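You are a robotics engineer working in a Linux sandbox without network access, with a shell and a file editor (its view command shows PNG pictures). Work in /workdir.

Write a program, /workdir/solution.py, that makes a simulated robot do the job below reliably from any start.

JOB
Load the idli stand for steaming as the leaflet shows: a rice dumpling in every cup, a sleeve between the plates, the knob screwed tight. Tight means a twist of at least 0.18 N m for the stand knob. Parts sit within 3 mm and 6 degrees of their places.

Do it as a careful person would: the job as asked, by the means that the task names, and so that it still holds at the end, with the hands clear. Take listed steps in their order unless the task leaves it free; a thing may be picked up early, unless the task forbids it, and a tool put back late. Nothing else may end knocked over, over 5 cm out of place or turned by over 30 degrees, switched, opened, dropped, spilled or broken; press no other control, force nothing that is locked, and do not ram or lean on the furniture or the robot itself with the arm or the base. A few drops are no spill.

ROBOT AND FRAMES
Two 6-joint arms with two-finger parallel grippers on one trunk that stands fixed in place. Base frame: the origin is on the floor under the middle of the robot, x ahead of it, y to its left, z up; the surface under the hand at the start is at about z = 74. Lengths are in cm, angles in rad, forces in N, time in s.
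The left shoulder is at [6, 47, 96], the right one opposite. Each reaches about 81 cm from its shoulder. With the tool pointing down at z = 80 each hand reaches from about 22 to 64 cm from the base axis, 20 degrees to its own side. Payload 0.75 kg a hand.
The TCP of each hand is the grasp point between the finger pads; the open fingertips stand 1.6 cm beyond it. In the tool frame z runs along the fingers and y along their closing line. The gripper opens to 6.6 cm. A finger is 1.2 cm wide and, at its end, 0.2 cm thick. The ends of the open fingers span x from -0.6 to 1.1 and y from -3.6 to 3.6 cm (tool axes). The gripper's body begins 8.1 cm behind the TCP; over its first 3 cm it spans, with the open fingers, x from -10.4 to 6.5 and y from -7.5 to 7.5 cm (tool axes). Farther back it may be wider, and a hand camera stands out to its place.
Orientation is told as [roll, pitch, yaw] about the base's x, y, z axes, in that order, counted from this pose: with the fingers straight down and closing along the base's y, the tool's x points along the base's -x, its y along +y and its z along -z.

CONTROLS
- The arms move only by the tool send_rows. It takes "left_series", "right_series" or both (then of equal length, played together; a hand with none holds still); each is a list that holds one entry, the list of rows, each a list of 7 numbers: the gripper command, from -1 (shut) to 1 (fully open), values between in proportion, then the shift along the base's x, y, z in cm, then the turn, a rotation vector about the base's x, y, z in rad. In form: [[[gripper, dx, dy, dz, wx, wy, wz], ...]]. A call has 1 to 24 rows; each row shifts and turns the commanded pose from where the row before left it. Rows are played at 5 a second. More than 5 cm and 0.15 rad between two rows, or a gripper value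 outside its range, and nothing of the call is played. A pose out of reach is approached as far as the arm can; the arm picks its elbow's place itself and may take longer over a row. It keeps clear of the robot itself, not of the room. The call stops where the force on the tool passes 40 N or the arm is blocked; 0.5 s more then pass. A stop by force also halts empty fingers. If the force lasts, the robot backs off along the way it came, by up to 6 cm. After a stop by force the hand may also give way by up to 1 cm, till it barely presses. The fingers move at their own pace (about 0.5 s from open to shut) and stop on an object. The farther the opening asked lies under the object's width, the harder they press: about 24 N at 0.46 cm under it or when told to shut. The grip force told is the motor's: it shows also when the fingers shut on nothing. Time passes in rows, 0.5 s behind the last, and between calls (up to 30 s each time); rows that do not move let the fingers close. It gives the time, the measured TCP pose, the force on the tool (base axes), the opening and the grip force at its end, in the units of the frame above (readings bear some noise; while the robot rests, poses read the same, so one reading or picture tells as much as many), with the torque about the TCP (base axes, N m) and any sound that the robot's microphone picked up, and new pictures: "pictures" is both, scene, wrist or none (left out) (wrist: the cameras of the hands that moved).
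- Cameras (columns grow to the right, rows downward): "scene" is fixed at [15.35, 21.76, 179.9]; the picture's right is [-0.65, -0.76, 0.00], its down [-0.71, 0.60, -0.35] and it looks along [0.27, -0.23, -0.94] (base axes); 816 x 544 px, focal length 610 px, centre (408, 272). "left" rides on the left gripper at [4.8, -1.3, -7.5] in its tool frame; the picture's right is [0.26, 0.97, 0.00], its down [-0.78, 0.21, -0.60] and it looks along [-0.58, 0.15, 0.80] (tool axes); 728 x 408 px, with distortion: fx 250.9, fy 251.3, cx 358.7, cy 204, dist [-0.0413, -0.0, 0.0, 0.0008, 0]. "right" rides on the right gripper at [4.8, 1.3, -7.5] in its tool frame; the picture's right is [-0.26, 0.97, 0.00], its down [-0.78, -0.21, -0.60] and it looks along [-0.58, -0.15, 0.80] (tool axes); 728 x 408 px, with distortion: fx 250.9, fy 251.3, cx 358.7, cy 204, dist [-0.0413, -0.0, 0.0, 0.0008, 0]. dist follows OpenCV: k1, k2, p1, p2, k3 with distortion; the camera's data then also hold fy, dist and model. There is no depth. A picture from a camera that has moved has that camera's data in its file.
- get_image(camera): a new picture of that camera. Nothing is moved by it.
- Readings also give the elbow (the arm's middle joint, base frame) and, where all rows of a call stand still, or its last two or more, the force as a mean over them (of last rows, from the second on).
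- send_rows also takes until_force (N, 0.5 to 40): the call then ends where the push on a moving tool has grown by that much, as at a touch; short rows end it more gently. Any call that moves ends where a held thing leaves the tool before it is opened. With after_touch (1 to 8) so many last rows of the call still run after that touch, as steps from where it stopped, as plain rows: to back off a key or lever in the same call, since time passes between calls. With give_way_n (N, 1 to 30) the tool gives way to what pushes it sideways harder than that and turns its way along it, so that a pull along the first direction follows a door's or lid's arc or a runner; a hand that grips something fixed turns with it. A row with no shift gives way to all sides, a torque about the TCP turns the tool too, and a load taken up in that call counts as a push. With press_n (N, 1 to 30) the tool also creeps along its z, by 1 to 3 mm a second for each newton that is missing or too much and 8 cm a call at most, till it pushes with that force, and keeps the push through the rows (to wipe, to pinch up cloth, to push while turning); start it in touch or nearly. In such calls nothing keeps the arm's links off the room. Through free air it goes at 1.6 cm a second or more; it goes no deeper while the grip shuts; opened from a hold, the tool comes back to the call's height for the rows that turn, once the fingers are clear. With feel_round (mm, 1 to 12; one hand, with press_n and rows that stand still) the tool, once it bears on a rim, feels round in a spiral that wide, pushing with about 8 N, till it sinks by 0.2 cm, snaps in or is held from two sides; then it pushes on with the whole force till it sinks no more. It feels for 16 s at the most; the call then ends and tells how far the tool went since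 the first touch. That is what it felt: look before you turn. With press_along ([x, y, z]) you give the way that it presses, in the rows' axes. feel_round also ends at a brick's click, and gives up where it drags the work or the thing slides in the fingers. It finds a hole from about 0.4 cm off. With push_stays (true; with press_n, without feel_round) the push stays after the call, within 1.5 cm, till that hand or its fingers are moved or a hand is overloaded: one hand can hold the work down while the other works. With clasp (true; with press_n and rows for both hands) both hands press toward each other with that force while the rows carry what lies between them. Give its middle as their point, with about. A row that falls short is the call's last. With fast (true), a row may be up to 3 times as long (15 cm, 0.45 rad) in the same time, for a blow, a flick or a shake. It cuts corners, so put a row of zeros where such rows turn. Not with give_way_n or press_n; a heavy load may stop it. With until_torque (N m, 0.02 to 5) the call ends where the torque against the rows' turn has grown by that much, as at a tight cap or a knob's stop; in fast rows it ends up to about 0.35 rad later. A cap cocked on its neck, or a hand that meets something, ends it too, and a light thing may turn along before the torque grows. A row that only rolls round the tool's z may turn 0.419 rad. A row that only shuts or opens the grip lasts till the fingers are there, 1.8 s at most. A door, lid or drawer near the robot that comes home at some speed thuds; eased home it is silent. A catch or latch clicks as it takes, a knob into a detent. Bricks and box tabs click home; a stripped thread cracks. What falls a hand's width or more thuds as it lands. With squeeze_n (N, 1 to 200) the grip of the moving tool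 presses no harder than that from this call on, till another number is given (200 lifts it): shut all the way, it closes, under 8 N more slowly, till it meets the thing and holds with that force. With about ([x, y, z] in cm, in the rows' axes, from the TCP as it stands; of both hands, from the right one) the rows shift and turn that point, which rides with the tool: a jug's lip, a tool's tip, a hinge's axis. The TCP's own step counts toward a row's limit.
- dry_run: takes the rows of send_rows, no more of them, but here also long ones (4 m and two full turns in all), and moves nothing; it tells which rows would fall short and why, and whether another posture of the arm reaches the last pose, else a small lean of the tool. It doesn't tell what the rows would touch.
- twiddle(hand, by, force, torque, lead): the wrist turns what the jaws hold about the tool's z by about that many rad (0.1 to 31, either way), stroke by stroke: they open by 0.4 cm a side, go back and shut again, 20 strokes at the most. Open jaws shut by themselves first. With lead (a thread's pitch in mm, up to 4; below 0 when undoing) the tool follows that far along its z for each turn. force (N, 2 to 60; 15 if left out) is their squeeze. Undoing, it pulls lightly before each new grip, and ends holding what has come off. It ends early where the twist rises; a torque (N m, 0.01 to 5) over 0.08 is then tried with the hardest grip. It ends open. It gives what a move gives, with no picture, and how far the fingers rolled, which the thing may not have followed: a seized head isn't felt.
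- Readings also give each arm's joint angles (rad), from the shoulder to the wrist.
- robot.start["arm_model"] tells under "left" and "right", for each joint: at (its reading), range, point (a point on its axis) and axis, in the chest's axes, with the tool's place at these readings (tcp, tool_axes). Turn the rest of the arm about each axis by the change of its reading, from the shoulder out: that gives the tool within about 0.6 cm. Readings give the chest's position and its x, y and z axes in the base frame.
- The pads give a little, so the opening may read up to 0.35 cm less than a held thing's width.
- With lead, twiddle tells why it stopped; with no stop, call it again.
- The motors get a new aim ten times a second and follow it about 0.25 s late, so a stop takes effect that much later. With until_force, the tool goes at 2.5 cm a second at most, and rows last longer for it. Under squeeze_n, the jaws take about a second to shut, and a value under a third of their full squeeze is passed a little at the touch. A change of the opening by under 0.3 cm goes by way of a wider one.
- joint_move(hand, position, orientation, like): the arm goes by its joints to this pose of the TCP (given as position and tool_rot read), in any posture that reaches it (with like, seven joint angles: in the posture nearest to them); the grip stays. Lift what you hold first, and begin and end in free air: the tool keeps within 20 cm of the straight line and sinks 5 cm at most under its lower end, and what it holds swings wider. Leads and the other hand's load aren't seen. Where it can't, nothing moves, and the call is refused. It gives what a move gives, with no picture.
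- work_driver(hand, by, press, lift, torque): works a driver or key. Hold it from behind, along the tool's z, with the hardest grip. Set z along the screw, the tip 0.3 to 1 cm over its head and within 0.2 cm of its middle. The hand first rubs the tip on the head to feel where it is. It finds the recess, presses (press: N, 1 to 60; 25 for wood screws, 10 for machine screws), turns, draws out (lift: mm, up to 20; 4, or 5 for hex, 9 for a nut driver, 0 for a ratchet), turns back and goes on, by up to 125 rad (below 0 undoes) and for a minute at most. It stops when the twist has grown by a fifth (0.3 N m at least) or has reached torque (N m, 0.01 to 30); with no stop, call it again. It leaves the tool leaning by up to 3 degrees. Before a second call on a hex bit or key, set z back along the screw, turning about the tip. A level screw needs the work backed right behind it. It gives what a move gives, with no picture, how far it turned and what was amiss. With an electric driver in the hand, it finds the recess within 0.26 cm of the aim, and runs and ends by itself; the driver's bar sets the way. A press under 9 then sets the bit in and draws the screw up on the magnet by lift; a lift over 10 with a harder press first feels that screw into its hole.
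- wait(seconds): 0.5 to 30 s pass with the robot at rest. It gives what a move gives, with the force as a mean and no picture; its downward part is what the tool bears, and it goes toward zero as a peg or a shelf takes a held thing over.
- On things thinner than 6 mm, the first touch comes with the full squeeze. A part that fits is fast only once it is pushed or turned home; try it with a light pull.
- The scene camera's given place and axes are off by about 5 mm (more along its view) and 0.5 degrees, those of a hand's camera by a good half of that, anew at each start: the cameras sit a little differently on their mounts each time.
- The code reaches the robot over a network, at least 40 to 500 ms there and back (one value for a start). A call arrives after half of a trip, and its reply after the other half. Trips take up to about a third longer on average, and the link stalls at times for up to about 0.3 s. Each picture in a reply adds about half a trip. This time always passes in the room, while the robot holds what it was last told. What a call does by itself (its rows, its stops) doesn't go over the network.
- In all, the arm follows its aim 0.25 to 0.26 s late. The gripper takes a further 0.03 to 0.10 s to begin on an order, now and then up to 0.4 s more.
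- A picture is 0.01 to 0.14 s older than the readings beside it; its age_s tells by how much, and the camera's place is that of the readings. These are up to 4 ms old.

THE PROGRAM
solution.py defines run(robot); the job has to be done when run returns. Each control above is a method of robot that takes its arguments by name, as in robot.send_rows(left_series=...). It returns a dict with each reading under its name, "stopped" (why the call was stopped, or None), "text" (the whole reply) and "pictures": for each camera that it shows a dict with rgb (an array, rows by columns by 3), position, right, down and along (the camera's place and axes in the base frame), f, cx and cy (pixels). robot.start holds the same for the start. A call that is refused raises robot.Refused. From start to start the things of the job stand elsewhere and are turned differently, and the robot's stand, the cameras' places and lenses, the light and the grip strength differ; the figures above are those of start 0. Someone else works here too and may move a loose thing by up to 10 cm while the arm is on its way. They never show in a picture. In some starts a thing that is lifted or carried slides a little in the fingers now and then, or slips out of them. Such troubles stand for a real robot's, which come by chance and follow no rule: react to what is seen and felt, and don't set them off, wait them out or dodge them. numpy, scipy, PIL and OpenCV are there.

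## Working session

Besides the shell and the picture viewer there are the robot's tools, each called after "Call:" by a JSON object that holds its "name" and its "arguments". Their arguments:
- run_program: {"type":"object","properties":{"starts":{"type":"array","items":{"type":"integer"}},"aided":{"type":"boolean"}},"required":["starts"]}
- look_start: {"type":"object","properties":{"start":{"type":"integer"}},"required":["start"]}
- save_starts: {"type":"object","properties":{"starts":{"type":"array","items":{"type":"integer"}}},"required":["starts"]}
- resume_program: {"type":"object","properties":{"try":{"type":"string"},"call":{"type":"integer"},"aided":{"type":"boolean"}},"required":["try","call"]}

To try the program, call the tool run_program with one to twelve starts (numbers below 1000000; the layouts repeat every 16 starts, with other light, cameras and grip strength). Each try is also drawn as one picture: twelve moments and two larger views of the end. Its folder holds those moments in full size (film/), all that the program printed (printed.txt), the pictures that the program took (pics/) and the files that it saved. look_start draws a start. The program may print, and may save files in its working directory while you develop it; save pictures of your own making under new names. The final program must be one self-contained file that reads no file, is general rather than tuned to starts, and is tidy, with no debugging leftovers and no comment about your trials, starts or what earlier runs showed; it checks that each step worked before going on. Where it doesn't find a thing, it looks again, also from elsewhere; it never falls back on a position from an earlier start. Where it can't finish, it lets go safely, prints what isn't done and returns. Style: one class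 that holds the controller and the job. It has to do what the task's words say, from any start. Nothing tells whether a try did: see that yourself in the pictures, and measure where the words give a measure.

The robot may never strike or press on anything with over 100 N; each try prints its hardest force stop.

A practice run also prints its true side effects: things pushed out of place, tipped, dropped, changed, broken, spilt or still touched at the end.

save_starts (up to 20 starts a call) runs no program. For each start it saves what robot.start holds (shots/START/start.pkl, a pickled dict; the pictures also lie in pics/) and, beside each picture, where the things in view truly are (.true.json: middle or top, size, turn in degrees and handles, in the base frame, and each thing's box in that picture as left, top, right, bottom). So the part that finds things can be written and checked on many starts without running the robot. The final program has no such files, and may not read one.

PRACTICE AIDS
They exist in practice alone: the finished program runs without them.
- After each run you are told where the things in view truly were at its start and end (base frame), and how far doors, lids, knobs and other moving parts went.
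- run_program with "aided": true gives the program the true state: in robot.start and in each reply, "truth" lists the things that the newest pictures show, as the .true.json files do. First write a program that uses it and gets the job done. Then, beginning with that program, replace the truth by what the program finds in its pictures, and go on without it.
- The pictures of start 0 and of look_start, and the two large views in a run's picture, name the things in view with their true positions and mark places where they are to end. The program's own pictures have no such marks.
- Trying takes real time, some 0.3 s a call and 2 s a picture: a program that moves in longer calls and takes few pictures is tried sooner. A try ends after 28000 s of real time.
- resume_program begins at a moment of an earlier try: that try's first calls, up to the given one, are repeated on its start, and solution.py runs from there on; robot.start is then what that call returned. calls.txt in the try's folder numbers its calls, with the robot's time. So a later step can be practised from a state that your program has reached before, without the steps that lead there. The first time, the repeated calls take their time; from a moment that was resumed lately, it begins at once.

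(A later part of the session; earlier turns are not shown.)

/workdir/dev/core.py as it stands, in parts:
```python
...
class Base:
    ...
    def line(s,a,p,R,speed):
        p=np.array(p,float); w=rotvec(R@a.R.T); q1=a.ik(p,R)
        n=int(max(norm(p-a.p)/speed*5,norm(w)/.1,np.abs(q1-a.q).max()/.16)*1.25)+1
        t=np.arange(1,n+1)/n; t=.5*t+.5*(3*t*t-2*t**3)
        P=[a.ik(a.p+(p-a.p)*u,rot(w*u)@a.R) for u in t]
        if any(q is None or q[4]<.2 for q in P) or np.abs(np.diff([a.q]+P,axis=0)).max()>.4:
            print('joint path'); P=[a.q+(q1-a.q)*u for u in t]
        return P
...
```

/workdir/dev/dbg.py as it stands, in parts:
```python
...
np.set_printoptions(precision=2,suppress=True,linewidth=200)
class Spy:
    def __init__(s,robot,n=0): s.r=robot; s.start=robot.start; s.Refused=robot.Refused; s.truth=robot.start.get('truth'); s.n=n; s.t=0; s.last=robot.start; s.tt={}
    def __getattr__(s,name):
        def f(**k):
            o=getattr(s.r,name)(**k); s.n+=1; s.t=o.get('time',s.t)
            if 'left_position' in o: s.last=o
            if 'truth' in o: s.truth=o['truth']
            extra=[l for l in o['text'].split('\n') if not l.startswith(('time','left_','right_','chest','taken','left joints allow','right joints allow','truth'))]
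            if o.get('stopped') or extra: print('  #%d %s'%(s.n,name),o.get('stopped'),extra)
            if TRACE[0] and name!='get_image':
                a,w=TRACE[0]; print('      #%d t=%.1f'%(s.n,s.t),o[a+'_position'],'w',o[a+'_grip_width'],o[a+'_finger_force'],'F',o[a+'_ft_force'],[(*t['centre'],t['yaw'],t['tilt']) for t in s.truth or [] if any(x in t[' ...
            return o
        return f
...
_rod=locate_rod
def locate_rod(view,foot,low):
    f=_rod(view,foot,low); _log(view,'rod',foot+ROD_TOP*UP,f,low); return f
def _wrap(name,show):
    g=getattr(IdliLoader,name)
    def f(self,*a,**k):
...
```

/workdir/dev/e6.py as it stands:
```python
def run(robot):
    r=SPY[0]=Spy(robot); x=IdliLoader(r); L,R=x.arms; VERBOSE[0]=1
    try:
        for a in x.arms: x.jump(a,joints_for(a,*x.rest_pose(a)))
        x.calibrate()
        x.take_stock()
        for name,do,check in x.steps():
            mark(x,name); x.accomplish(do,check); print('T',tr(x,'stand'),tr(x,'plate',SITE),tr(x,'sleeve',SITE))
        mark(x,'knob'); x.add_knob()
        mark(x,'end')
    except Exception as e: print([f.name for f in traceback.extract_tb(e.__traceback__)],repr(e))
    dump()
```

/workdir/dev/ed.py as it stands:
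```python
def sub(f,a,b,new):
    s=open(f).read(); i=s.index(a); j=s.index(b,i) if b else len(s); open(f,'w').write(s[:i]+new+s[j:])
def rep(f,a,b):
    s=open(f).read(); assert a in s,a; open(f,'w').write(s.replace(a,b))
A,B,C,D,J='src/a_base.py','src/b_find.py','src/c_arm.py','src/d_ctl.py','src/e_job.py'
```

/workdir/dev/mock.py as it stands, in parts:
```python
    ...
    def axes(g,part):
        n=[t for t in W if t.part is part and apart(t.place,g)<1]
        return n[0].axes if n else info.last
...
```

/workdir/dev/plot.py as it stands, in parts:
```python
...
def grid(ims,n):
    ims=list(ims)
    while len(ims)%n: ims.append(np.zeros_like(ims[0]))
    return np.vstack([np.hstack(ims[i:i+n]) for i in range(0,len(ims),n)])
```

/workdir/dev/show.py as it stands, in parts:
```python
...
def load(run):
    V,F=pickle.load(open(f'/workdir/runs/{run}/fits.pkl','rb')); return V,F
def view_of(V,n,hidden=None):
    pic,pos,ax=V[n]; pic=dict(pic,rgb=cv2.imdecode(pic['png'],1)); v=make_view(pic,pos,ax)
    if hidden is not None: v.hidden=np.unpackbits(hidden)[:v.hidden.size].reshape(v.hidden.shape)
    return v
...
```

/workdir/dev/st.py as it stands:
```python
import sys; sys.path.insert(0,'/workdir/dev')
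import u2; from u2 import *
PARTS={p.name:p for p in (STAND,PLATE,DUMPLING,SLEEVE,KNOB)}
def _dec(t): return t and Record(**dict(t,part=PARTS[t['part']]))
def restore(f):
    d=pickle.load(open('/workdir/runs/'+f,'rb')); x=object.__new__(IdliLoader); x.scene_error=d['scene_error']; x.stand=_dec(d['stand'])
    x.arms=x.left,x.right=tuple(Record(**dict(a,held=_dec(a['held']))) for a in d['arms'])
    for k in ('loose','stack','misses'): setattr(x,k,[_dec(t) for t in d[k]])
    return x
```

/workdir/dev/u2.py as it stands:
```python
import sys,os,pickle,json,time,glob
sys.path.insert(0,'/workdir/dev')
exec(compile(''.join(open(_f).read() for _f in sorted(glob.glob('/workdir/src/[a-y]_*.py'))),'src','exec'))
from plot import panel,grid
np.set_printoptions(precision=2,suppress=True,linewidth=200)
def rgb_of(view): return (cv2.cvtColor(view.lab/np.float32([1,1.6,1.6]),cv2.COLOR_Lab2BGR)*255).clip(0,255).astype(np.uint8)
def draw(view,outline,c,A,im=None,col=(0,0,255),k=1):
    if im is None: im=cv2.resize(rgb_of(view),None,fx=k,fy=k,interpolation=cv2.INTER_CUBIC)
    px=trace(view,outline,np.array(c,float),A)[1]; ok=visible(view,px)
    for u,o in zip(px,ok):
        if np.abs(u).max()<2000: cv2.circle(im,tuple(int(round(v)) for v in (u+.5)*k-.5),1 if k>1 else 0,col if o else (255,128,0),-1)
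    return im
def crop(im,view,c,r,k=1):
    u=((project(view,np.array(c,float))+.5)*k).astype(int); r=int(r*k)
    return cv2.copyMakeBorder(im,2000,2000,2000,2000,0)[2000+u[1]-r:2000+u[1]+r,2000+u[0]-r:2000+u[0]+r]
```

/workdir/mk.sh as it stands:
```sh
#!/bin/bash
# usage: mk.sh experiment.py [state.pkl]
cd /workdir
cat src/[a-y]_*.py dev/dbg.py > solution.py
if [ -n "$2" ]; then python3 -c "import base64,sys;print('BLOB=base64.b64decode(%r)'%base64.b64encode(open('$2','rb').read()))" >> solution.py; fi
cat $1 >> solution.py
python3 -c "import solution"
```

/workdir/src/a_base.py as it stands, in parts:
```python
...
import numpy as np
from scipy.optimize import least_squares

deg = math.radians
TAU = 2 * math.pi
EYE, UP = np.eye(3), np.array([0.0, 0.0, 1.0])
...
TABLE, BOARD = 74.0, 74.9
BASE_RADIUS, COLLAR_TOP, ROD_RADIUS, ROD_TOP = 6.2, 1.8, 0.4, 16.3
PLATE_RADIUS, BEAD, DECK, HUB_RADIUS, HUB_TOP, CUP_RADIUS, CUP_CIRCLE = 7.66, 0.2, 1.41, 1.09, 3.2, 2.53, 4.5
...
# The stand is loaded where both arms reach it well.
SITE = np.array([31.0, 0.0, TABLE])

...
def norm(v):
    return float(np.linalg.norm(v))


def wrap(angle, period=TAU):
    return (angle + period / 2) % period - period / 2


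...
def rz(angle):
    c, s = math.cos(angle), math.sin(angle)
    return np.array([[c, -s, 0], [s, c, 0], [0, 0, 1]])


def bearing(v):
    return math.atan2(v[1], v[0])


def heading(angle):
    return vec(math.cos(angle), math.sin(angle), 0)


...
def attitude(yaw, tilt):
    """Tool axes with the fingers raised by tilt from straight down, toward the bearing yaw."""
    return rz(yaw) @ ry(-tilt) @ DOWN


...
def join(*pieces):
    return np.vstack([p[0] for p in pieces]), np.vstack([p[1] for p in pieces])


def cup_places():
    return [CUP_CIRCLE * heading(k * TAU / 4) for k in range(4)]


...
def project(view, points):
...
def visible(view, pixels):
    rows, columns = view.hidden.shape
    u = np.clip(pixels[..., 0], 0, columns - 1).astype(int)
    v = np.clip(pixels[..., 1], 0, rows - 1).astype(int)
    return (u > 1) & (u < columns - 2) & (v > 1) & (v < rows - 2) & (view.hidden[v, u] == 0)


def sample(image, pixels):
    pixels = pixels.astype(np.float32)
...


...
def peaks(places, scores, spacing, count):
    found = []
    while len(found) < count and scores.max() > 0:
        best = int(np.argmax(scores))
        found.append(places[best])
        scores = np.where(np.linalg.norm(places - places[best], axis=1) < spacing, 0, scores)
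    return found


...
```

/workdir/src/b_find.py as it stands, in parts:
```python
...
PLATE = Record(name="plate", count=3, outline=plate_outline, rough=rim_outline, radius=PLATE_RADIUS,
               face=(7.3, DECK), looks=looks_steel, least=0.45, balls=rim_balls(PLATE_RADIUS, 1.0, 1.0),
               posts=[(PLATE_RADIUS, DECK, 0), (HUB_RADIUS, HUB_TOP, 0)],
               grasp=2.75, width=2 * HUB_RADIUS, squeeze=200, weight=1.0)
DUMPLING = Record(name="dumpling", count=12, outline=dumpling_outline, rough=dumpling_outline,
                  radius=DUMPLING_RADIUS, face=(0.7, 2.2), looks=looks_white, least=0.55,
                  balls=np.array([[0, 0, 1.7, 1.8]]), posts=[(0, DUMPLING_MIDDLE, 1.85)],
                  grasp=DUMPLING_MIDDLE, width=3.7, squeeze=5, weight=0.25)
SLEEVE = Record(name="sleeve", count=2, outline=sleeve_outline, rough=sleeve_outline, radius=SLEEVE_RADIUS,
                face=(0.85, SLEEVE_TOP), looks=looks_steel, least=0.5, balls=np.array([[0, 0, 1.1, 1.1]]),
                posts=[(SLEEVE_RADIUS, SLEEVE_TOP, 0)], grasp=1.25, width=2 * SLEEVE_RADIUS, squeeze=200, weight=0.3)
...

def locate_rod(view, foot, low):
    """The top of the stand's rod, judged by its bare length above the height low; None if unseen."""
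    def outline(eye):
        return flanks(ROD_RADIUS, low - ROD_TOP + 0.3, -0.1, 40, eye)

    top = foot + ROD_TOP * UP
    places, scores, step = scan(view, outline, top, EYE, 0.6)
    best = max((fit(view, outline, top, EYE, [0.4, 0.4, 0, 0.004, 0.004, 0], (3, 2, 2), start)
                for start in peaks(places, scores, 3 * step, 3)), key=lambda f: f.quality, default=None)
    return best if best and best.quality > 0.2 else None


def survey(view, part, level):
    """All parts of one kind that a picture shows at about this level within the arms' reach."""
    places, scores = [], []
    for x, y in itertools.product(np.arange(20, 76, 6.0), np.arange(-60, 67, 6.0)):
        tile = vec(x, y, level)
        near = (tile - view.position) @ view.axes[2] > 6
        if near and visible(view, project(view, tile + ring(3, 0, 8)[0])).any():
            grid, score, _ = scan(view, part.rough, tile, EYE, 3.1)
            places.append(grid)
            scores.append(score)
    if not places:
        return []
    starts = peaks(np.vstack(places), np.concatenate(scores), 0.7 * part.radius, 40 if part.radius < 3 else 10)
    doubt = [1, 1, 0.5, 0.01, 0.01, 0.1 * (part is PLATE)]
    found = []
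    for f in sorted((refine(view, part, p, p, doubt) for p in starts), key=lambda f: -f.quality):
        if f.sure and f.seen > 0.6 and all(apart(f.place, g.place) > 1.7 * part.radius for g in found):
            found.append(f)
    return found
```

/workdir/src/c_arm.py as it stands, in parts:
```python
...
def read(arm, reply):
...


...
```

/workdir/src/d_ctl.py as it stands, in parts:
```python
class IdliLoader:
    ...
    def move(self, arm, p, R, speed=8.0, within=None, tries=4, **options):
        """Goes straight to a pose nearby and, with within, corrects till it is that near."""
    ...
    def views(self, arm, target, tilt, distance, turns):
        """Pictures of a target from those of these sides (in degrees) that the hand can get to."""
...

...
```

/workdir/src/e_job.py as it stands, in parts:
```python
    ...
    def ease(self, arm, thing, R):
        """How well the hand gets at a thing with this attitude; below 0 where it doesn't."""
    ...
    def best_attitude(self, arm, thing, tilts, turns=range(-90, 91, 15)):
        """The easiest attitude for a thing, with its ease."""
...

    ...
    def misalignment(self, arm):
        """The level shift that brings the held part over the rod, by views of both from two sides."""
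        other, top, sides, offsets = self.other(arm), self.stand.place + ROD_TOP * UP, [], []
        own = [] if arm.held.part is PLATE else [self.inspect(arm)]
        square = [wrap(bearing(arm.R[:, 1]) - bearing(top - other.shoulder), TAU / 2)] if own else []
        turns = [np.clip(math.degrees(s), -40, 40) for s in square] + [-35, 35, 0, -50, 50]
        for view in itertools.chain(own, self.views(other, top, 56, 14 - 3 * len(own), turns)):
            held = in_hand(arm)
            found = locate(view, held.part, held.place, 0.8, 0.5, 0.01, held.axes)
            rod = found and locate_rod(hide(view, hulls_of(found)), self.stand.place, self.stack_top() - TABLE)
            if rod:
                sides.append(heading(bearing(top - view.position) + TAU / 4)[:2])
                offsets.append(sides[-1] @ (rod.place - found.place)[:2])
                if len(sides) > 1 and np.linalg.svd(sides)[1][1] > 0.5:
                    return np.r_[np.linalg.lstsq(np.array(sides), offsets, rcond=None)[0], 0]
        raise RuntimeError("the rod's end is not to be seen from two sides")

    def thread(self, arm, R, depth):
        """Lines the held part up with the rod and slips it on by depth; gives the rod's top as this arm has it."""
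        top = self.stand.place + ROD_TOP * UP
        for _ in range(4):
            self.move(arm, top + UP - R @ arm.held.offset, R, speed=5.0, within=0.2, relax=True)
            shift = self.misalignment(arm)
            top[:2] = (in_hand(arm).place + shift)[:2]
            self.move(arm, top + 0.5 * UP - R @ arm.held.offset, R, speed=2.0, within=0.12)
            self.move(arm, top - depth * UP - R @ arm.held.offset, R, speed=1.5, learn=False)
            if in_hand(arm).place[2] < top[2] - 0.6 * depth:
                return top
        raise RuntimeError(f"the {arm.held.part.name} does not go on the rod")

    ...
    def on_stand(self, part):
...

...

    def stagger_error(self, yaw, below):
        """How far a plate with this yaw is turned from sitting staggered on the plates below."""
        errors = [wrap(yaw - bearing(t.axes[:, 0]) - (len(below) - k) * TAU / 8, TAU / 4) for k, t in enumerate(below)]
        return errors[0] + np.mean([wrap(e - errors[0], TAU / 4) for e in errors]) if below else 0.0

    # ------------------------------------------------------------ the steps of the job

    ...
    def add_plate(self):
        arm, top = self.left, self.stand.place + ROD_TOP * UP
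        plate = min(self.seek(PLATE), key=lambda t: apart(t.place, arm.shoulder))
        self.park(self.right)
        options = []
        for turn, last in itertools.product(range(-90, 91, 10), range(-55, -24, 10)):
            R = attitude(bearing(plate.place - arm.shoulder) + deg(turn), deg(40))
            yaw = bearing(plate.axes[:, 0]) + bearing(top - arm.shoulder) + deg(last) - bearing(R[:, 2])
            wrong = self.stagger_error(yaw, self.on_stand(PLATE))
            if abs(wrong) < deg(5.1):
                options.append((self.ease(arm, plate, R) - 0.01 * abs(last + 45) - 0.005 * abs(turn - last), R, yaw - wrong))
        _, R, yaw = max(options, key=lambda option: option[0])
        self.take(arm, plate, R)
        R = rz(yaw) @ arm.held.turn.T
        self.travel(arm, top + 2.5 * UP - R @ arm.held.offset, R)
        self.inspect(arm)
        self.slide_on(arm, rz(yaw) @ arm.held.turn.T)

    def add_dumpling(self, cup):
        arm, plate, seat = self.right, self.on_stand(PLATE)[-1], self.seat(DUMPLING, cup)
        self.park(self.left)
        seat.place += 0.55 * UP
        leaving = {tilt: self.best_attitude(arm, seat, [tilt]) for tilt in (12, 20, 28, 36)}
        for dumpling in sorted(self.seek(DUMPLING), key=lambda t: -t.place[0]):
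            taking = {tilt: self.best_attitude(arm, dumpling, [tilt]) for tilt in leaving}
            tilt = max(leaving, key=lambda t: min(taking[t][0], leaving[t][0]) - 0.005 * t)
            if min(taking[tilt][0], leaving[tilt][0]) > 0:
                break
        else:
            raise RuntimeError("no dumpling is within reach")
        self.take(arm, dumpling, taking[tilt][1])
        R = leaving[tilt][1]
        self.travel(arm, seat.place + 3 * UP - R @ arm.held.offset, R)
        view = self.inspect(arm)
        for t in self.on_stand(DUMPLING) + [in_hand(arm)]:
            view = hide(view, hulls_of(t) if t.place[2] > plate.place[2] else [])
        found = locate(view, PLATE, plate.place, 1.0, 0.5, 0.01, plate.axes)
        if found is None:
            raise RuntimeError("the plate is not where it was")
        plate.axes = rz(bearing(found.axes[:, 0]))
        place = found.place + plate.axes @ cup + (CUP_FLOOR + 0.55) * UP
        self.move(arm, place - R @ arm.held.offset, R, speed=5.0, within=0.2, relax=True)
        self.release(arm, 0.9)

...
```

View /workdir/dev/a.png

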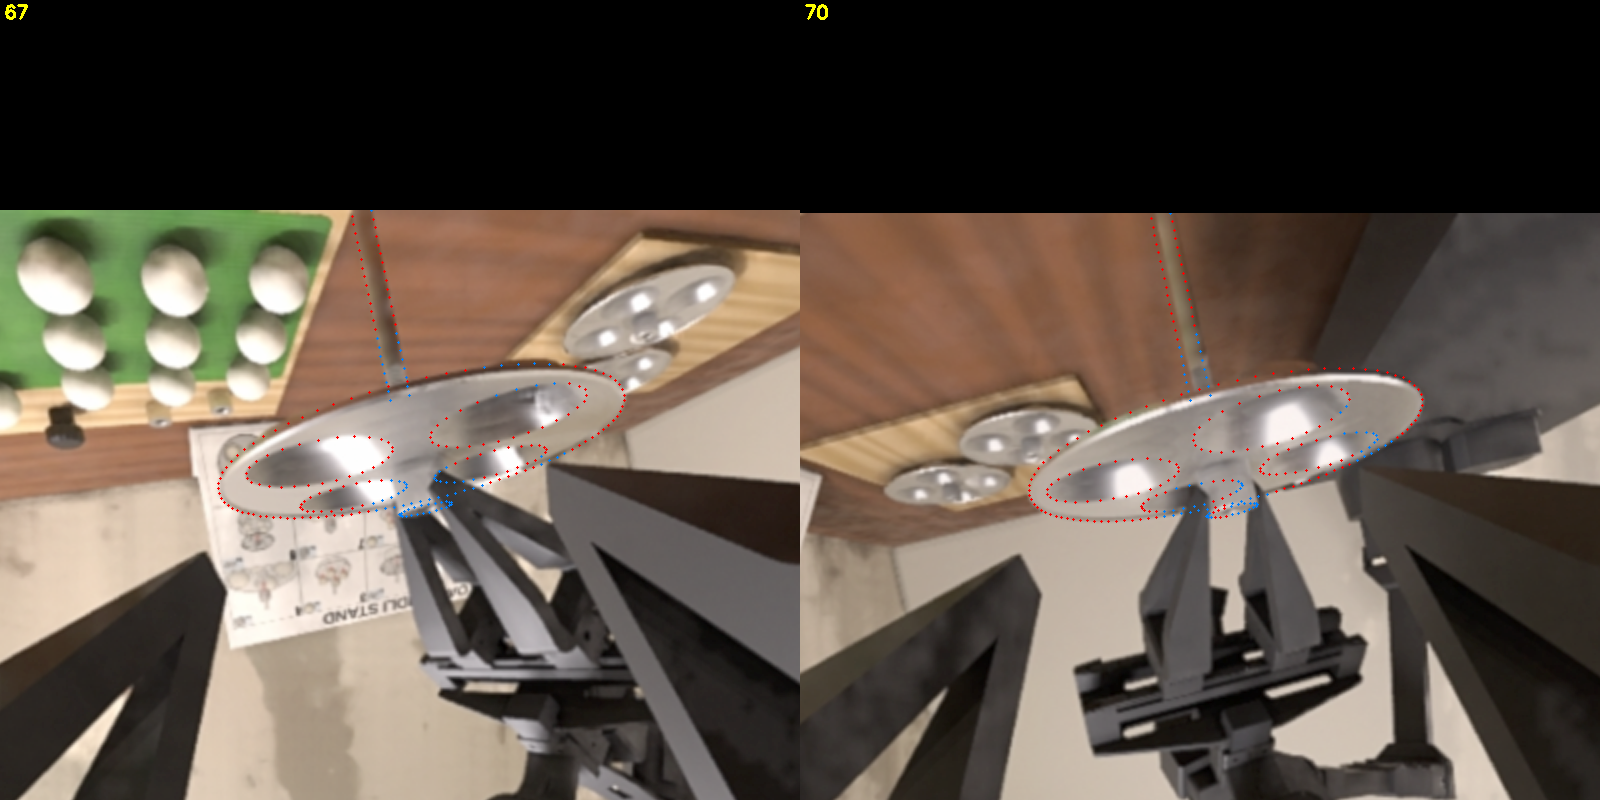

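```bash
cd /workdir && cat > dev/rod1.py <<'E'
import sys; sys.path.insert(0,'/workdir/dev')
from show import *
def strip(v,foot,low,top=None,half=1.6,n=65):
    side=heading(bearing(foot-v.position)+TAU/4); z=np.linspace(low,ROD_TOP,120); s=np.linspace(-half,half,n)
    P=foot+z[:,None,None]*UP+s[None,:,None]*side; px=project(v,P)
    return s,sample(v.lab,px),visible(v,px),side
ims=[]
for run in sorted(os.listdir('/workdir/runs')):
    if not os.path.exists(f'/workdir/runs/{run}/fits.pkl'): continue
    if run<sys.argv[1]: continue
    V,F=load(run)
    for n,name,guess,f,hid,low in F:
        if name!='rod': continue
        v=view_of(V,n,hid); foot=guess-ROD_TOP*UP
        s,lab,vis,side=strip(v,foot,low)
        im=(cv2.cvtColor(lab/np.float32([1,1.6,1.6]),cv2.COLOR_Lab2BGR).clip(0,1)**.8*255).astype(np.uint8); im[~vis]//=3
        im=cv2.resize(im[::-1],None,fx=2,fy=2,interpolation=cv2.INTER_CUBIC)
        if f:
            o=(f[0]-guess)@side
            for e in (-.4,.4): x=int((o+e+1.6)/3.2*128+1); cv2.line(im,(x,0),(x,14),(0,0,255),1); cv2.line(im,(x,226),(x,240),(0,0,255),1)
        cv2.putText(im,'%s %d %.2f'%(run[1:3],n,f[2] if f else 0),(2,28),0,.42,(0,255,255),1); ims.append(cv2.copyMakeBorder(im,2,2,2,2,0))
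print(len(ims)); cv2.imwrite('/workdir/dev/a.png',grid(ims[:48],12))
E
python3 dev/rod1.py 009
```

```text
8
```

View /workdir/dev/a.png

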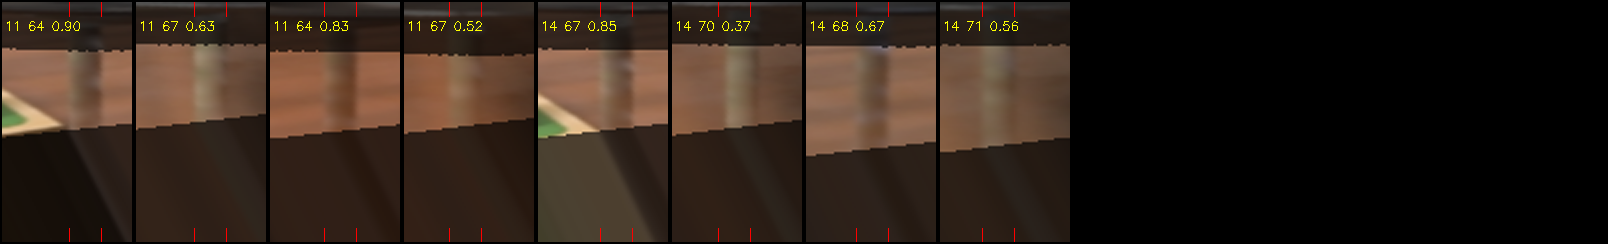

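```bash
cd /workdir && cat > dev/rod2.py <<'E'
import sys; sys.path.insert(0,'/workdir/dev')
from show import *
def strip(v,foot,low,top=None,half=1.6,n=129):
    side=heading(bearing(foot-v.position)+TAU/4); z=np.linspace(low,ROD_TOP,120); s=np.linspace(-half,half,n)
    P=foot+z[:,None,None]*UP+s[None,:,None]*side; px=project(v,P)
    return s,sample(v.lab,px),visible(v,px),side
ims=[]
for run in sorted(os.listdir('/workdir/runs')):
    if not os.path.exists(f'/workdir/runs/{run}/fits.pkl'): continue
    if run<sys.argv[1]: continue
    V,F=load(run)
    for n,name,guess,f,hid,low in F:
        if name!='rod': continue
        v=view_of(V,n,hid); foot=guess-ROD_TOP*UP
        s,lab,vis,side=strip(v,foot,low); rows=vis.all(1); prof=np.median(lab[rows],0); prof=prof-np.median(prof,0)
        im=np.full((240,387,3),255,np.uint8)
        for k,c in enumerate(((0,0,0),(0,0,255),(255,0,0))): cv2.polylines(im,[np.c_[np.arange(129)*3,120-prof[:,k]*5].astype(np.int32)],False,c,1,cv2.LINE_AA)
        if f:
            o=(f[0]-guess)@side
            for e in (-.4,.4): x=int((o+e+1.6)/3.2*384); cv2.line(im,(x,0),(x,240),(0,180,0),1)
        cv2.putText(im,'%s %d %.2f'%(run[1:3],n,f[2] if f else 0),(2,18),0,.5,(0,0,0),1); ims.append(cv2.copyMakeBorder(im,2,2,2,2,0))
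print(len(ims)); cv2.imwrite('/workdir/dev/a.png',grid(ims[:24],4))
E
python3 dev/rod2.py 009
```

```text
8
```

View /workdir/dev/a.png

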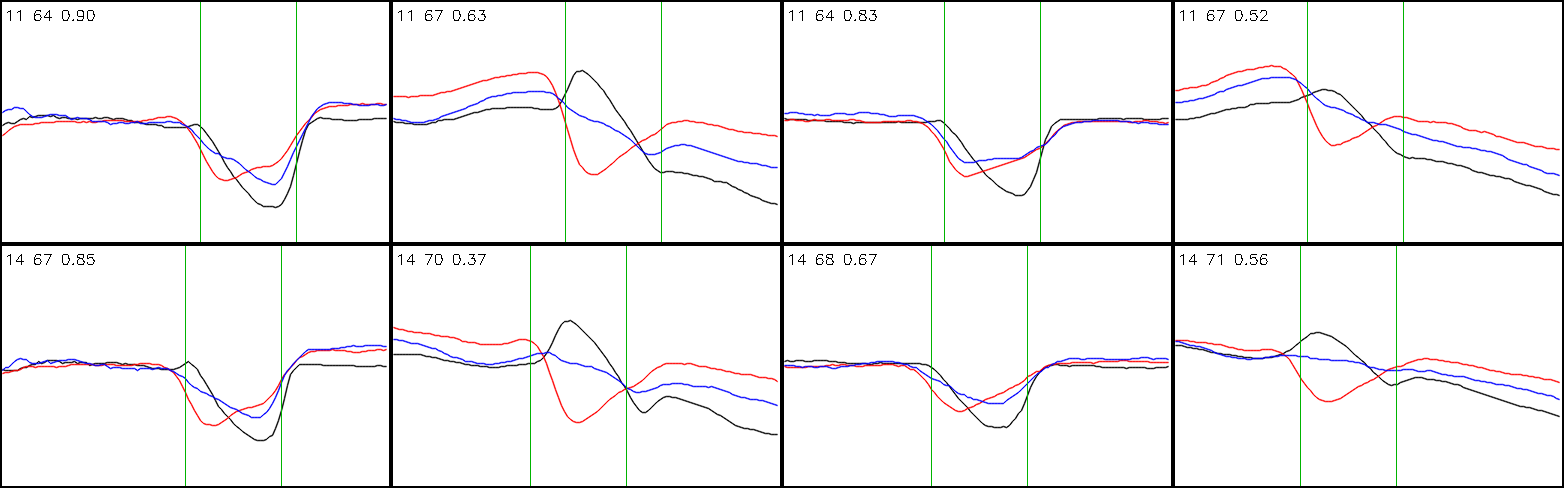

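```bash
cd /workdir && python3 - <<'E'
exec(open('dev/ed.py').read())
sub(B,"def locate_rod(","def survey(",'''def locate_rod(view, foot, low):
    """The top of the stand's rod, found as a shaded band above the height low; None if unseen."""
    side, across = heading(bearing(foot - view.position) + TAU / 4), np.arange(-64, 65) * 0.025
    heights = np.arange(low + 0.2, ROD_TOP - 0.1, 0.1)[:, None, None] * UP
    pixels = project(view, foot + heights + across[:, None] * side)
    window = across[32:-32]
    seen = sliding_window_view(visible(view, pixels), len(window), axis=1).all(2)
    strips = sliding_window_view(cv2.blur(sample(view.lab, pixels), (1, 3)), len(window), axis=1)
    blur = 1.2 * norm(foot + ROD_TOP * UP - view.position) / view.focal[0]
    band = gaussian_filter1d((np.abs(window) < ROD_RADIUS + 0.01) * np.vander(window, 2).T, blur / 0.025)
    plain, banded = (((strips - strips @ basis @ np.linalg.pinv(basis)) ** 2).mean((2, 3)) + 0.1
                     for basis in (np.vander(window, 2), np.c_[np.vander(window, 2), band.T]))
    scores = (seen * np.log(plain / banded)).sum(0) / np.maximum(seen.sum(0), 15)
    best = int(np.argmax(scores))
    if scores[best] < 0.5 or best in (0, len(scores) - 1):
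        return None
    return Record(place=foot + ROD_TOP * UP + window[best] * side, quality=scores[best])


''')
rep(A,"from scipy.optimize","from numpy.lib.stride_tricks import sliding_window_view\nfrom scipy.ndimage import gaussian_filter1d\nfrom scipy.optimize")
rep('dev/dbg.py',"f=_rod(view,foot,low); _log","f=_rod(view,foot,low)\n    if f: f.axes,f.seen=EYE,0\n    _log")
E
cat > dev/rod3.py <<'E'
import sys; sys.path.insert(0,'/workdir/dev')
from show import *
import inspect
src=open('/workdir/src/b_find.py').read(); src=src[src.index('def locate_rod('):src.index('def survey(')].replace("    best = int","    LAST[:]=[scores,window,sample(view.lab,pixels),visible(view,pixels)]\n    best = int"); LAST=[]; exec(src)
ims=[]
for run in sorted(os.listdir('/workdir/runs')):
    if not os.path.exists(f'/workdir/runs/{run}/fits.pkl'): continue
    if not sys.argv[1]<=run<(sys.argv[2] if len(sys.argv)>2 else '999'): continue
    V,F=load(run)
    for n,name,guess,f,hid,low in F:
        if name!='rod': continue
        v=view_of(V,n,hid); foot=guess-ROD_TOP*UP; g=locate_rod(v,foot,low); sc,w,lab,vis=LAST
        im=(cv2.cvtColor(lab/np.float32([1,1.6,1.6]),cv2.COLOR_Lab2BGR).clip(0,1)**.8*255).astype(np.uint8); im[~vis]//=3
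        im=cv2.resize(im[::-1][:100],None,fx=1,fy=2,interpolation=cv2.INTER_CUBIC); im=cv2.copyMakeBorder(im,0,280-im.shape[0],0,0,0)
        cv2.polylines(im,[np.c_[np.arange(65)+32,279-sc*22].astype(np.int32)],False,(255,255,255),1)
        if g:
            o=int(np.argmax(sc))+32
            for e in (-16,16): cv2.line(im,(o+e,0),(o+e,200),(0,0,255),1)
        cv2.putText(im,'%s %d %.2f'%(run[1:3]+run[9:],n,sc.max()),(2,215),0,.42,(0,255,255),1); ims.append(cv2.copyMakeBorder(im,2,2,2,2,0))
print(len(ims)); cv2.imwrite('/workdir/dev/a.png',grid(ims[-48:],12))
E
python3 dev/rod3.py 009
python3 - <<'E'
import sys; sys.path.insert(0,'dev')
from st import *
x=restore('014_start1/state_84.pkl'); arm=x.right
seat=x.seat(DUMPLING,cup_places()[0]); seat.place+=.55*UP
for tilt in (12,20,28,36,44):
  row=[]
  for turn in range(-120,121,15):
    R=attitude(bearing(seat.place-arm.shoulder)+deg(turn),deg(tilt)); row.append(round(float(x.ease(arm,seat,R)),1))
  print(tilt,row)
E
```

```text
8
12 [-9.0, -0.1, -0.9, -1.3, -2.3, -1.7, -0.8, -1.2, -1.5, -1.6, -1.3, -0.8, -1.6, -2.3, -1.4, -1.0, -9.0]
20 [-9.0, -9.0, -0.3, -1.1, -1.3, -2.1, -1.7, -2.0, -3.0, -3.1, -2.1, -1.8, -2.0, -1.4, -1.1, -9.0, -9.0]
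28 [-9.0, -9.0, -0.2, -0.7, -1.3, -1.4, -1.5, -2.3, -2.5, -2.6, -2.1, -1.7, -1.3, -1.2, -0.8, -9.0, -9.0]
36 [-9.0, -9.0, -0.1, -0.3, -1.2, -1.4, -0.8, -1.4, -1.5, -1.6, -1.5, -0.8, -1.5, -1.3, -0.3, -9.0, -9.0]
44 [-9.0, -9.0, -9.0, -0.2, -0.8, -1.6, -0.7, -0.4, -9.0, -0.7, -0.5, -0.6, -1.6, -0.9, -9.0, -9.0, -9.0]
```

View /workdir/dev/a.png

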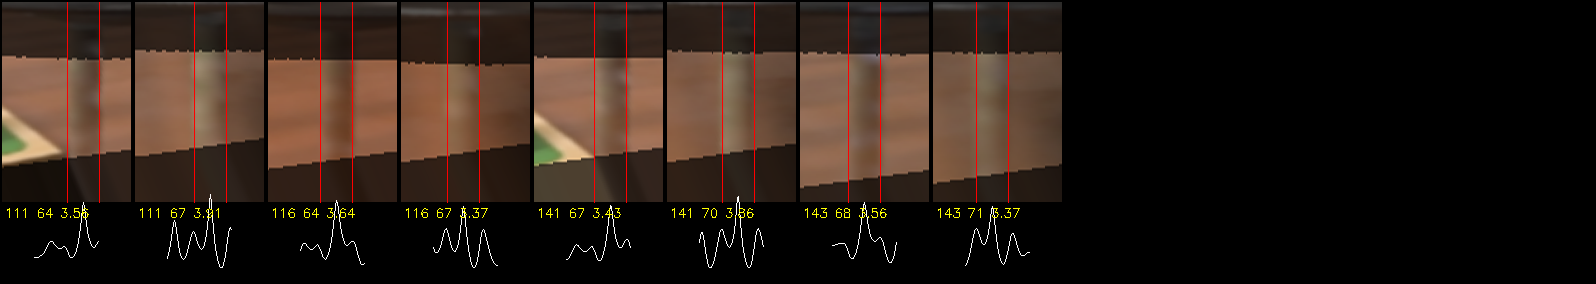

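```bash
cd /workdir && python3 - <<'E'
import sys; sys.path.insert(0,'dev')
from st import *
x=restore('014_start1/state_84.pkl'); arm=x.right
for site in ((31,0),(31,-3),(30,-6)):
 x.stand.place[:2]=site
 b=bearing(x.stand.place-arm.shoulder); print(site,np.degrees(b))
 for level in range(3):
  x.stack=[]
  for k in range(level): x.stack.append(x.seat(PLATE)); x.stack.append(x.seat(SLEEVE))
  x.stack.append(x.seat(PLATE)); x.stack[-1].axes=rz(b); row=[]
  for a in range(-180,180,15):
    cup=CUP_CIRCLE*heading(deg(a)); base=list(x.stack)
    x.stack+= [x.seat(DUMPLING,rz(k*TAU/4)@cup) for k in (1,2,3)] if abs(a)>=90 else []
    seat=x.seat(DUMPLING,cup); seat.place+=.55*UP
    e,R=max((x.best_attitude(arm,seat,[t],range(-120,121,10)) for t in (5,12,20,28,36,44)),key=lambda o:o[0]); x.stack=base
    row.append('%d:%.1f(%d/%d)'%(a,e,np.degrees(wrap(bearing(R[:,2])-b)),round(np.degrees(math.acos(-R[2,2])))))
  print('  ',' '.join(row[6:19]))
E
```

```text
(31, 0) 61.99082329198616
   -90:3.1(55/28) -75:3.1(65/28) -60:3.1(75/28) -45:2.9(86/12) -30:2.9(107/5) -15:2.5(118/5) 0:-0.1(119/5) 15:2.5(-118/5) 30:2.9(-107/5) 45:2.8(-86/12) 60:3.0(-75/5) 75:3.0(-65/5) 90:3.0(-45/5)
   -90:3.2(45/12) -75:3.2(65/5) -60:3.2(-74/5) -45:3.1(-63/5) -30:3.2(-42/12) -15:3.2(-31/5) 0:3.1(-9/12) 15:3.3(1/12) 30:3.3(12/5) 45:3.2(33/12) 60:3.2(44/5) 75:3.2(-65/5) 90:3.2(74/5)
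   -90:3.2(45/12) -75:3.2(-44/5) -60:3.2(-34/5) -45:3.3(-13/12) -30:3.3(-2/12) -15:3.3(-1/12) 0:3.3(0/12) 15:3.3(1/12) 30:3.3(2/12) 45:3.3(13/12) 60:3.2(34/5) 75:3.2(44/5) 90:3.2(74/5)
(31, -3) 60.39554925399509
   -90:3.1(54/28) -75:3.1(65/5) -60:3.1(75/28) -45:3.0(96/28) -30:3.1(107/5) -15:2.8(118/5) 0:2.1(119/12) 15:2.8(-118/5) 30:3.1(-107/5) 45:3.0(-96/28) 60:3.0(-95/28) 75:3.1(-65/5) 90:3.0(-44/5)
   -90:3.2(44/12) -75:3.2(65/5) -60:3.2(-74/5) -45:3.1(-63/5) -30:3.2(-42/5) -15:3.2(-31/5) 0:3.1(-9/12) 15:3.3(1/5) 30:3.3(12/5) 45:3.2(33/12) 60:3.2(44/5) 75:3.1(-65/5) 90:3.2(75/5)
   -90:3.2(44/12) -75:3.2(-44/5) -60:3.2(-34/5) -45:3.3(-13/5) -30:3.3(-2/5) -15:3.3(-1/5) 0:3.3(0/5) 15:3.3(1/5) 30:3.3(2/5) 45:3.3(13/12) 60:3.2(34/5) 75:3.2(44/5) 90:3.2(75/5)
(30, -6) 59.65675111576043
   -90:3.1(54/28) -75:3.1(64/5) -60:3.1(75/28) -45:3.1(96/28) -30:3.1(107/5) -15:2.9(118/12) 0:2.4(119/20) 15:2.9(-118/12) 30:3.0(-107/5) 45:3.0(-96/28) 60:3.0(-105/28) 75:3.1(-64/5) 90:3.0(-44/5)
   -90:3.2(64/5) -75:3.2(64/5) -60:3.1(-74/5) -45:3.1(96/5) -30:3.2(-42/5) -15:3.2(-31/5) 0:3.1(-9/12) 15:3.3(1/5) 30:3.3(12/5) 45:3.2(33/12) 60:3.2(44/5) 75:3.1(-64/5) 90:3.2(75/5)
   -90:3.2(64/5) -75:3.2(-45/5) -60:3.2(-34/5) -45:3.3(-13/5) -30:3.3(-2/5) -15:3.3(-1/5) 0:3.3(0/5) 15:3.3(1/5) 30:3.3(2/5) 45:3.3(13/12) 60:3.2(34/5) 75:3.2(45/5) 90:3.2(75/5)
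```

```bash
cd /workdir && python3 - <<'E'
exec(open('dev/ed.py').read())
rep(A,"SITE = np.array([31.0, 0.0, TABLE])","SITE = np.array([31.0, -2.0, TABLE])")
sub(J,"    def stagger_error(","    # ------------------------------------------------------------ the steps",'''    def wanted_yaw(self, below):
        """The turn of a plate: the lowest has no cup behind the rod for the right hand, the others are staggered."""
        if not below:
            return bearing(self.stand.place - self.right.shoulder) + TAU / 8
        yaws = [bearing(t.axes[:, 0]) + (len(below) - k) * TAU / 8 for k, t in enumerate(below)]
        return yaws[0] + np.mean([wrap(yaw - yaws[0], TAU / 4) for yaw in yaws])

''')
rep(J,"wrong = self.stagger_error(yaw, self.on_stand(PLATE))","wrong = wrap(yaw - self.wanted_yaw(self.on_stand(PLATE)), TAU / 4)")
rep(J,"self.move(arm, top + UP - R @ arm.held.offset, R, speed=5.0, within=0.2, relax=True)","self.move(arm, top + 1.8 * UP - R @ arm.held.offset, R, speed=5.0, within=0.2, relax=True)")
rep(J,"self.views(other, top, 56, 14 - 3 * len(own), turns)","self.views(other, top - 0.5 * UP, 56, 14 - 3 * len(own), turns)")
rep(J,"leaving = {tilt: self.best_attitude(arm, seat, [tilt]) for tilt in (12, 20, 28, 36)}","leaving = {tilt: self.best_attitude(arm, seat, [tilt], range(-120, 121, 10)) for tilt in (12, 20, 28, 36)}")
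E
time python3 dev/mock.py "range(16)" && ./mk.sh dev/e6.py
```

```text
0 gap 1.20 fill cup 1 of plate 2 time 431 cpu 5
1 gap 1.20 fill cup 1 of plate 2 time 415 cpu 4
2 gap 1.20 fill cup 1 of plate 2 time 425 cpu 5
3 gap 1.20 fill cup 1 of plate 2 time 420 cpu 4
4 gap 1.20 fill cup 1 of plate 2 time 416 cpu 5
5 gap 1.20 fill cup 1 of plate 2 time 417 cpu 3
6 gap 1.20 fill cup 1 of plate 2 time 415 cpu 4
7 gap 1.20 fill cup 1 of plate 2 time 421 cpu 5
8 gap 1.20 fill cup 1 of plate 2 time 424 cpu 5
9 gap 1.20 fill cup 1 of plate 2 time 424 cpu 5
10 gap 1.20 fill cup 1 of plate 2 time 417 cpu 4
11 gap 1.20 fill cup 1 of plate 2 time 420 cpu 5
12 gap 1.20 fill cup 1 of plate 2 time 419 cpu 5
13 gap 1.20 fill cup 1 of plate 2 time 425 cpu 5
14 gap 1.20 fill cup 1 of plate 2 time 417 cpu 4
15 gap 1.20 fill cup 1 of plate 2 time 424 cpu 5
real	1m11.994s
user	1m11.931s
sys	0m0.131s
```

```bash
cd /workdir && python3 - <<'E'
exec(open('dev/ed.py').read())
rep('dev/dbg.py',"class Spy:","""import builtins
def print(*a,**k):
    with open('log.txt','a') as f: builtins.print(*a,file=f,**k)
    if a and str(a[0]).startswith(('Trouble','END','Not done','Done')): builtins.print('#%d'%SPY[0].n,*a,**k)
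class Spy:""")
rep('dev/e6.py',"print([f.name","print('END',[f.name")
E
./mk.sh dev/e6.py
```

```text
(no output)
```

Call:
{"name": "run_program", "arguments": {"starts": [3,1], "aided": true}}

```text
start 3: the program ran to its end; ended at 703 s after 391 calls; force stops 0; side effects: is sleeve0 is still touched; picture: runs/015_start3/film.png
truly, at the start (base frame, cm): idli stand middle [54.5, 15.3, 82.2], turned -64.0 degrees; idli plate middle [48.5, 52.5, 76.5], turned 90.0 degrees; rice dumpling middle [44.5, -3.4, 76.6], turned 91.0 degrees; rice dumpling middle [44.9, -9.8, 76.6], turned 141.0 degrees; rice dumpling middle [44.7, -16.2, 76.6], turned -169.0 degrees; rice dumpling middle [45.1, -22.6, 76.6], turned -119.0 degrees; spacer sleeve middle [65.6, -4.4, 75.8], turned 91.0 degrees; idli plate middle [48.5, 35.5, 76.5], turned 107.0 degrees; rice dumpling middle [51.0, -3.5, 76.6], turned 111.0 degrees; rice dumpling middle [51.4, -9.9, 76.6], turned 161.0 degrees; rice dumpling middle [51.2, -16.3, 76.6], turned -149.0 degrees; rice dumpling middle [51.6, -22.7, 76.6], turned -99.0 degrees; spacer sleeve middle [65.7, -11.4, 75.8], turned 91.0 degrees; idli plate middle [62.7, 44.0, 76.5], turned 124.0 degrees; rice dumpling middle [57.5, -3.7, 76.6], turned 131.0 degrees; rice dumpling middle [57.9, -10.1, 76.6], turned -179.0 degrees
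truly, at the end (base frame, cm): idli stand middle [30.8, -1.4, 82.2], turned -88.0 degrees; idli plate middle [29.7, 21.8, 75.6], turned 22.0 degrees; rice dumpling middle [44.5, -3.4, 76.6], turned 91.0 degrees; rice dumpling middle [44.9, -9.8, 76.6], turned 141.0 degrees; rice dumpling middle [44.7, -16.2, 76.6], turned -169.0 degrees; rice dumpling middle [45.1, -22.6, 76.6], turned -119.0 degrees; spacer sleeve middle [30.6, -0.8, 93.4], turned 163.0 degrees; idli plate middle [30.9, -1.4, 77.4], turned 67.0 degrees; rice dumpling middle [51.0, -3.5, 76.6], turned 111.0 degrees; rice dumpling middle [51.4, -9.9, 76.6], turned 161.0 degrees; rice dumpling middle [51.2, -16.3, 76.6], turned -149.0 degrees; rice dumpling middle [51.6, -22.7, 76.6], turned -99.0 degrees; spacer sleeve middle [30.0, -22.3, 74.9], turned -156.0 degrees; idli plate middle [62.7, 44.0, 76.5], turned 124.0 degrees; rice dumpling middle [26.8, -2.8, 77.7], turned 159.0 degrees; rice dumpling middle [32.5, -5.7, 77.8], turned -83.0 degrees
#77 Trouble: the plate sticks on the rod.
#158 Trouble: the right arm was stopped.
#252 Trouble: the rod's end is not to be seen from two sides.
#299 Trouble: the rod's end is not to be seen from two sides.
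#344 Trouble: the rod's end is not to be seen from two sides.
#350 Trouble: the right arm was stopped.
#391 Trouble: the rod's end is not to be seen from two sides.
#391 END ['run', 'accomplish'] RuntimeError('it failed again and again')

start 1: the program ran to its end; ended at 1599 s after 778 calls; force stops 0; side effects: none; picture: runs/015_start1/film.png
truly, at the start (base frame, cm): idli stand middle [54.2, 16.6, 82.2], turned -86.0 degrees; idli plate middle [48.5, 52.5, 76.5], turned 90.0 degrees; rice dumpling middle [44.0, -0.4, 76.6], turned 88.0 degrees; rice dumpling middle [44.0, -6.8, 76.6], turned 138.0 degrees; rice dumpling middle [43.4, -13.2, 76.6], turned -172.0 degrees; rice dumpling middle [43.5, -19.6, 76.6], turned -122.0 degrees; spacer sleeve middle [63.1, -3.8, 75.8], turned -91.0 degrees; idli plate middle [48.5, 35.5, 76.5], turned 107.0 degrees; rice dumpling middle [50.4, -1.0, 76.6], turned 108.0 degrees; rice dumpling middle [50.5, -7.4, 76.6], turned 158.0 degrees; rice dumpling middle [49.9, -13.8, 76.6], turned -152.0 degrees; rice dumpling middle [51.3, -21.8, 76.6], turned 31.0 degrees; spacer sleeve middle [64.7, -9.7, 75.8], turned 88.0 degrees; idli plate middle [62.7, 44.0, 76.5], turned 124.0 degrees; rice dumpling middle [56.9, -1.6, 76.6], turned 128.0 degrees; rice dumpling middle [57.0, -8.0, 76.6], turned 178.0 degrees
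truly, at the end (base frame, cm): idli stand middle [30.4, -1.6, 82.2], turned -107.0 degrees; idli plate middle [30.4, -1.6, 77.4], turned 60.0 degrees; rice dumpling middle [44.0, -0.4, 76.6], turned 88.0 degrees; rice dumpling middle [44.0, -6.8, 76.6], turned 138.0 degrees; rice dumpling middle [43.4, -13.2, 76.6], turned -172.0 degrees; rice dumpling middle [43.5, -19.6, 76.6], turned -122.0 degrees; spacer sleeve middle [30.2, -21.8, 74.9], turned 23.0 degrees; idli plate middle [30.5, -1.6, 82.4], turned 95.0 degrees; rice dumpling middle [33.8, -4.5, 82.7], turned 172.0 degrees; rice dumpling middle [27.0, 1.2, 82.7], turned -119.0 degrees; rice dumpling middle [27.4, -5.1, 82.7], turned -128.0 degrees; rice dumpling middle [33.3, 1.9, 82.7], turned 43.0 degrees; idli plate middle [29.8, 22.2, 75.6], turned 22.0 degrees; rice dumpling middle [31.6, -6.0, 77.7], turned -107.0 degrees; stand knob middle [64.3, -18.2, 76.5], turned 88.0 degrees; plate board middle [55.5, 44.0, 74.4], turned -90.0 degrees
#234 Trouble: the rod's end is not to be seen from two sides.
#342 Trouble: the dumpling is not where it was.
#409 Trouble: the rod's end is not to be seen from two sides.
#454 Trouble: the rod's end is not to be seen from two sides.
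#499 Trouble: the rod's end is not to be seen from two sides.
#543 Trouble: the rod's end is not to be seen from two sides.
#589 Trouble: the plate finds nothing to rest on.
#635 Trouble: the plate finds nothing to rest on.
#688 Trouble: the plate is not where it was.
#733 Trouble: the plate is not where it was.
#778 Trouble: the plate is not where it was.
#778 END ['run', 'accomplish'] RuntimeError('it failed again and again')
```

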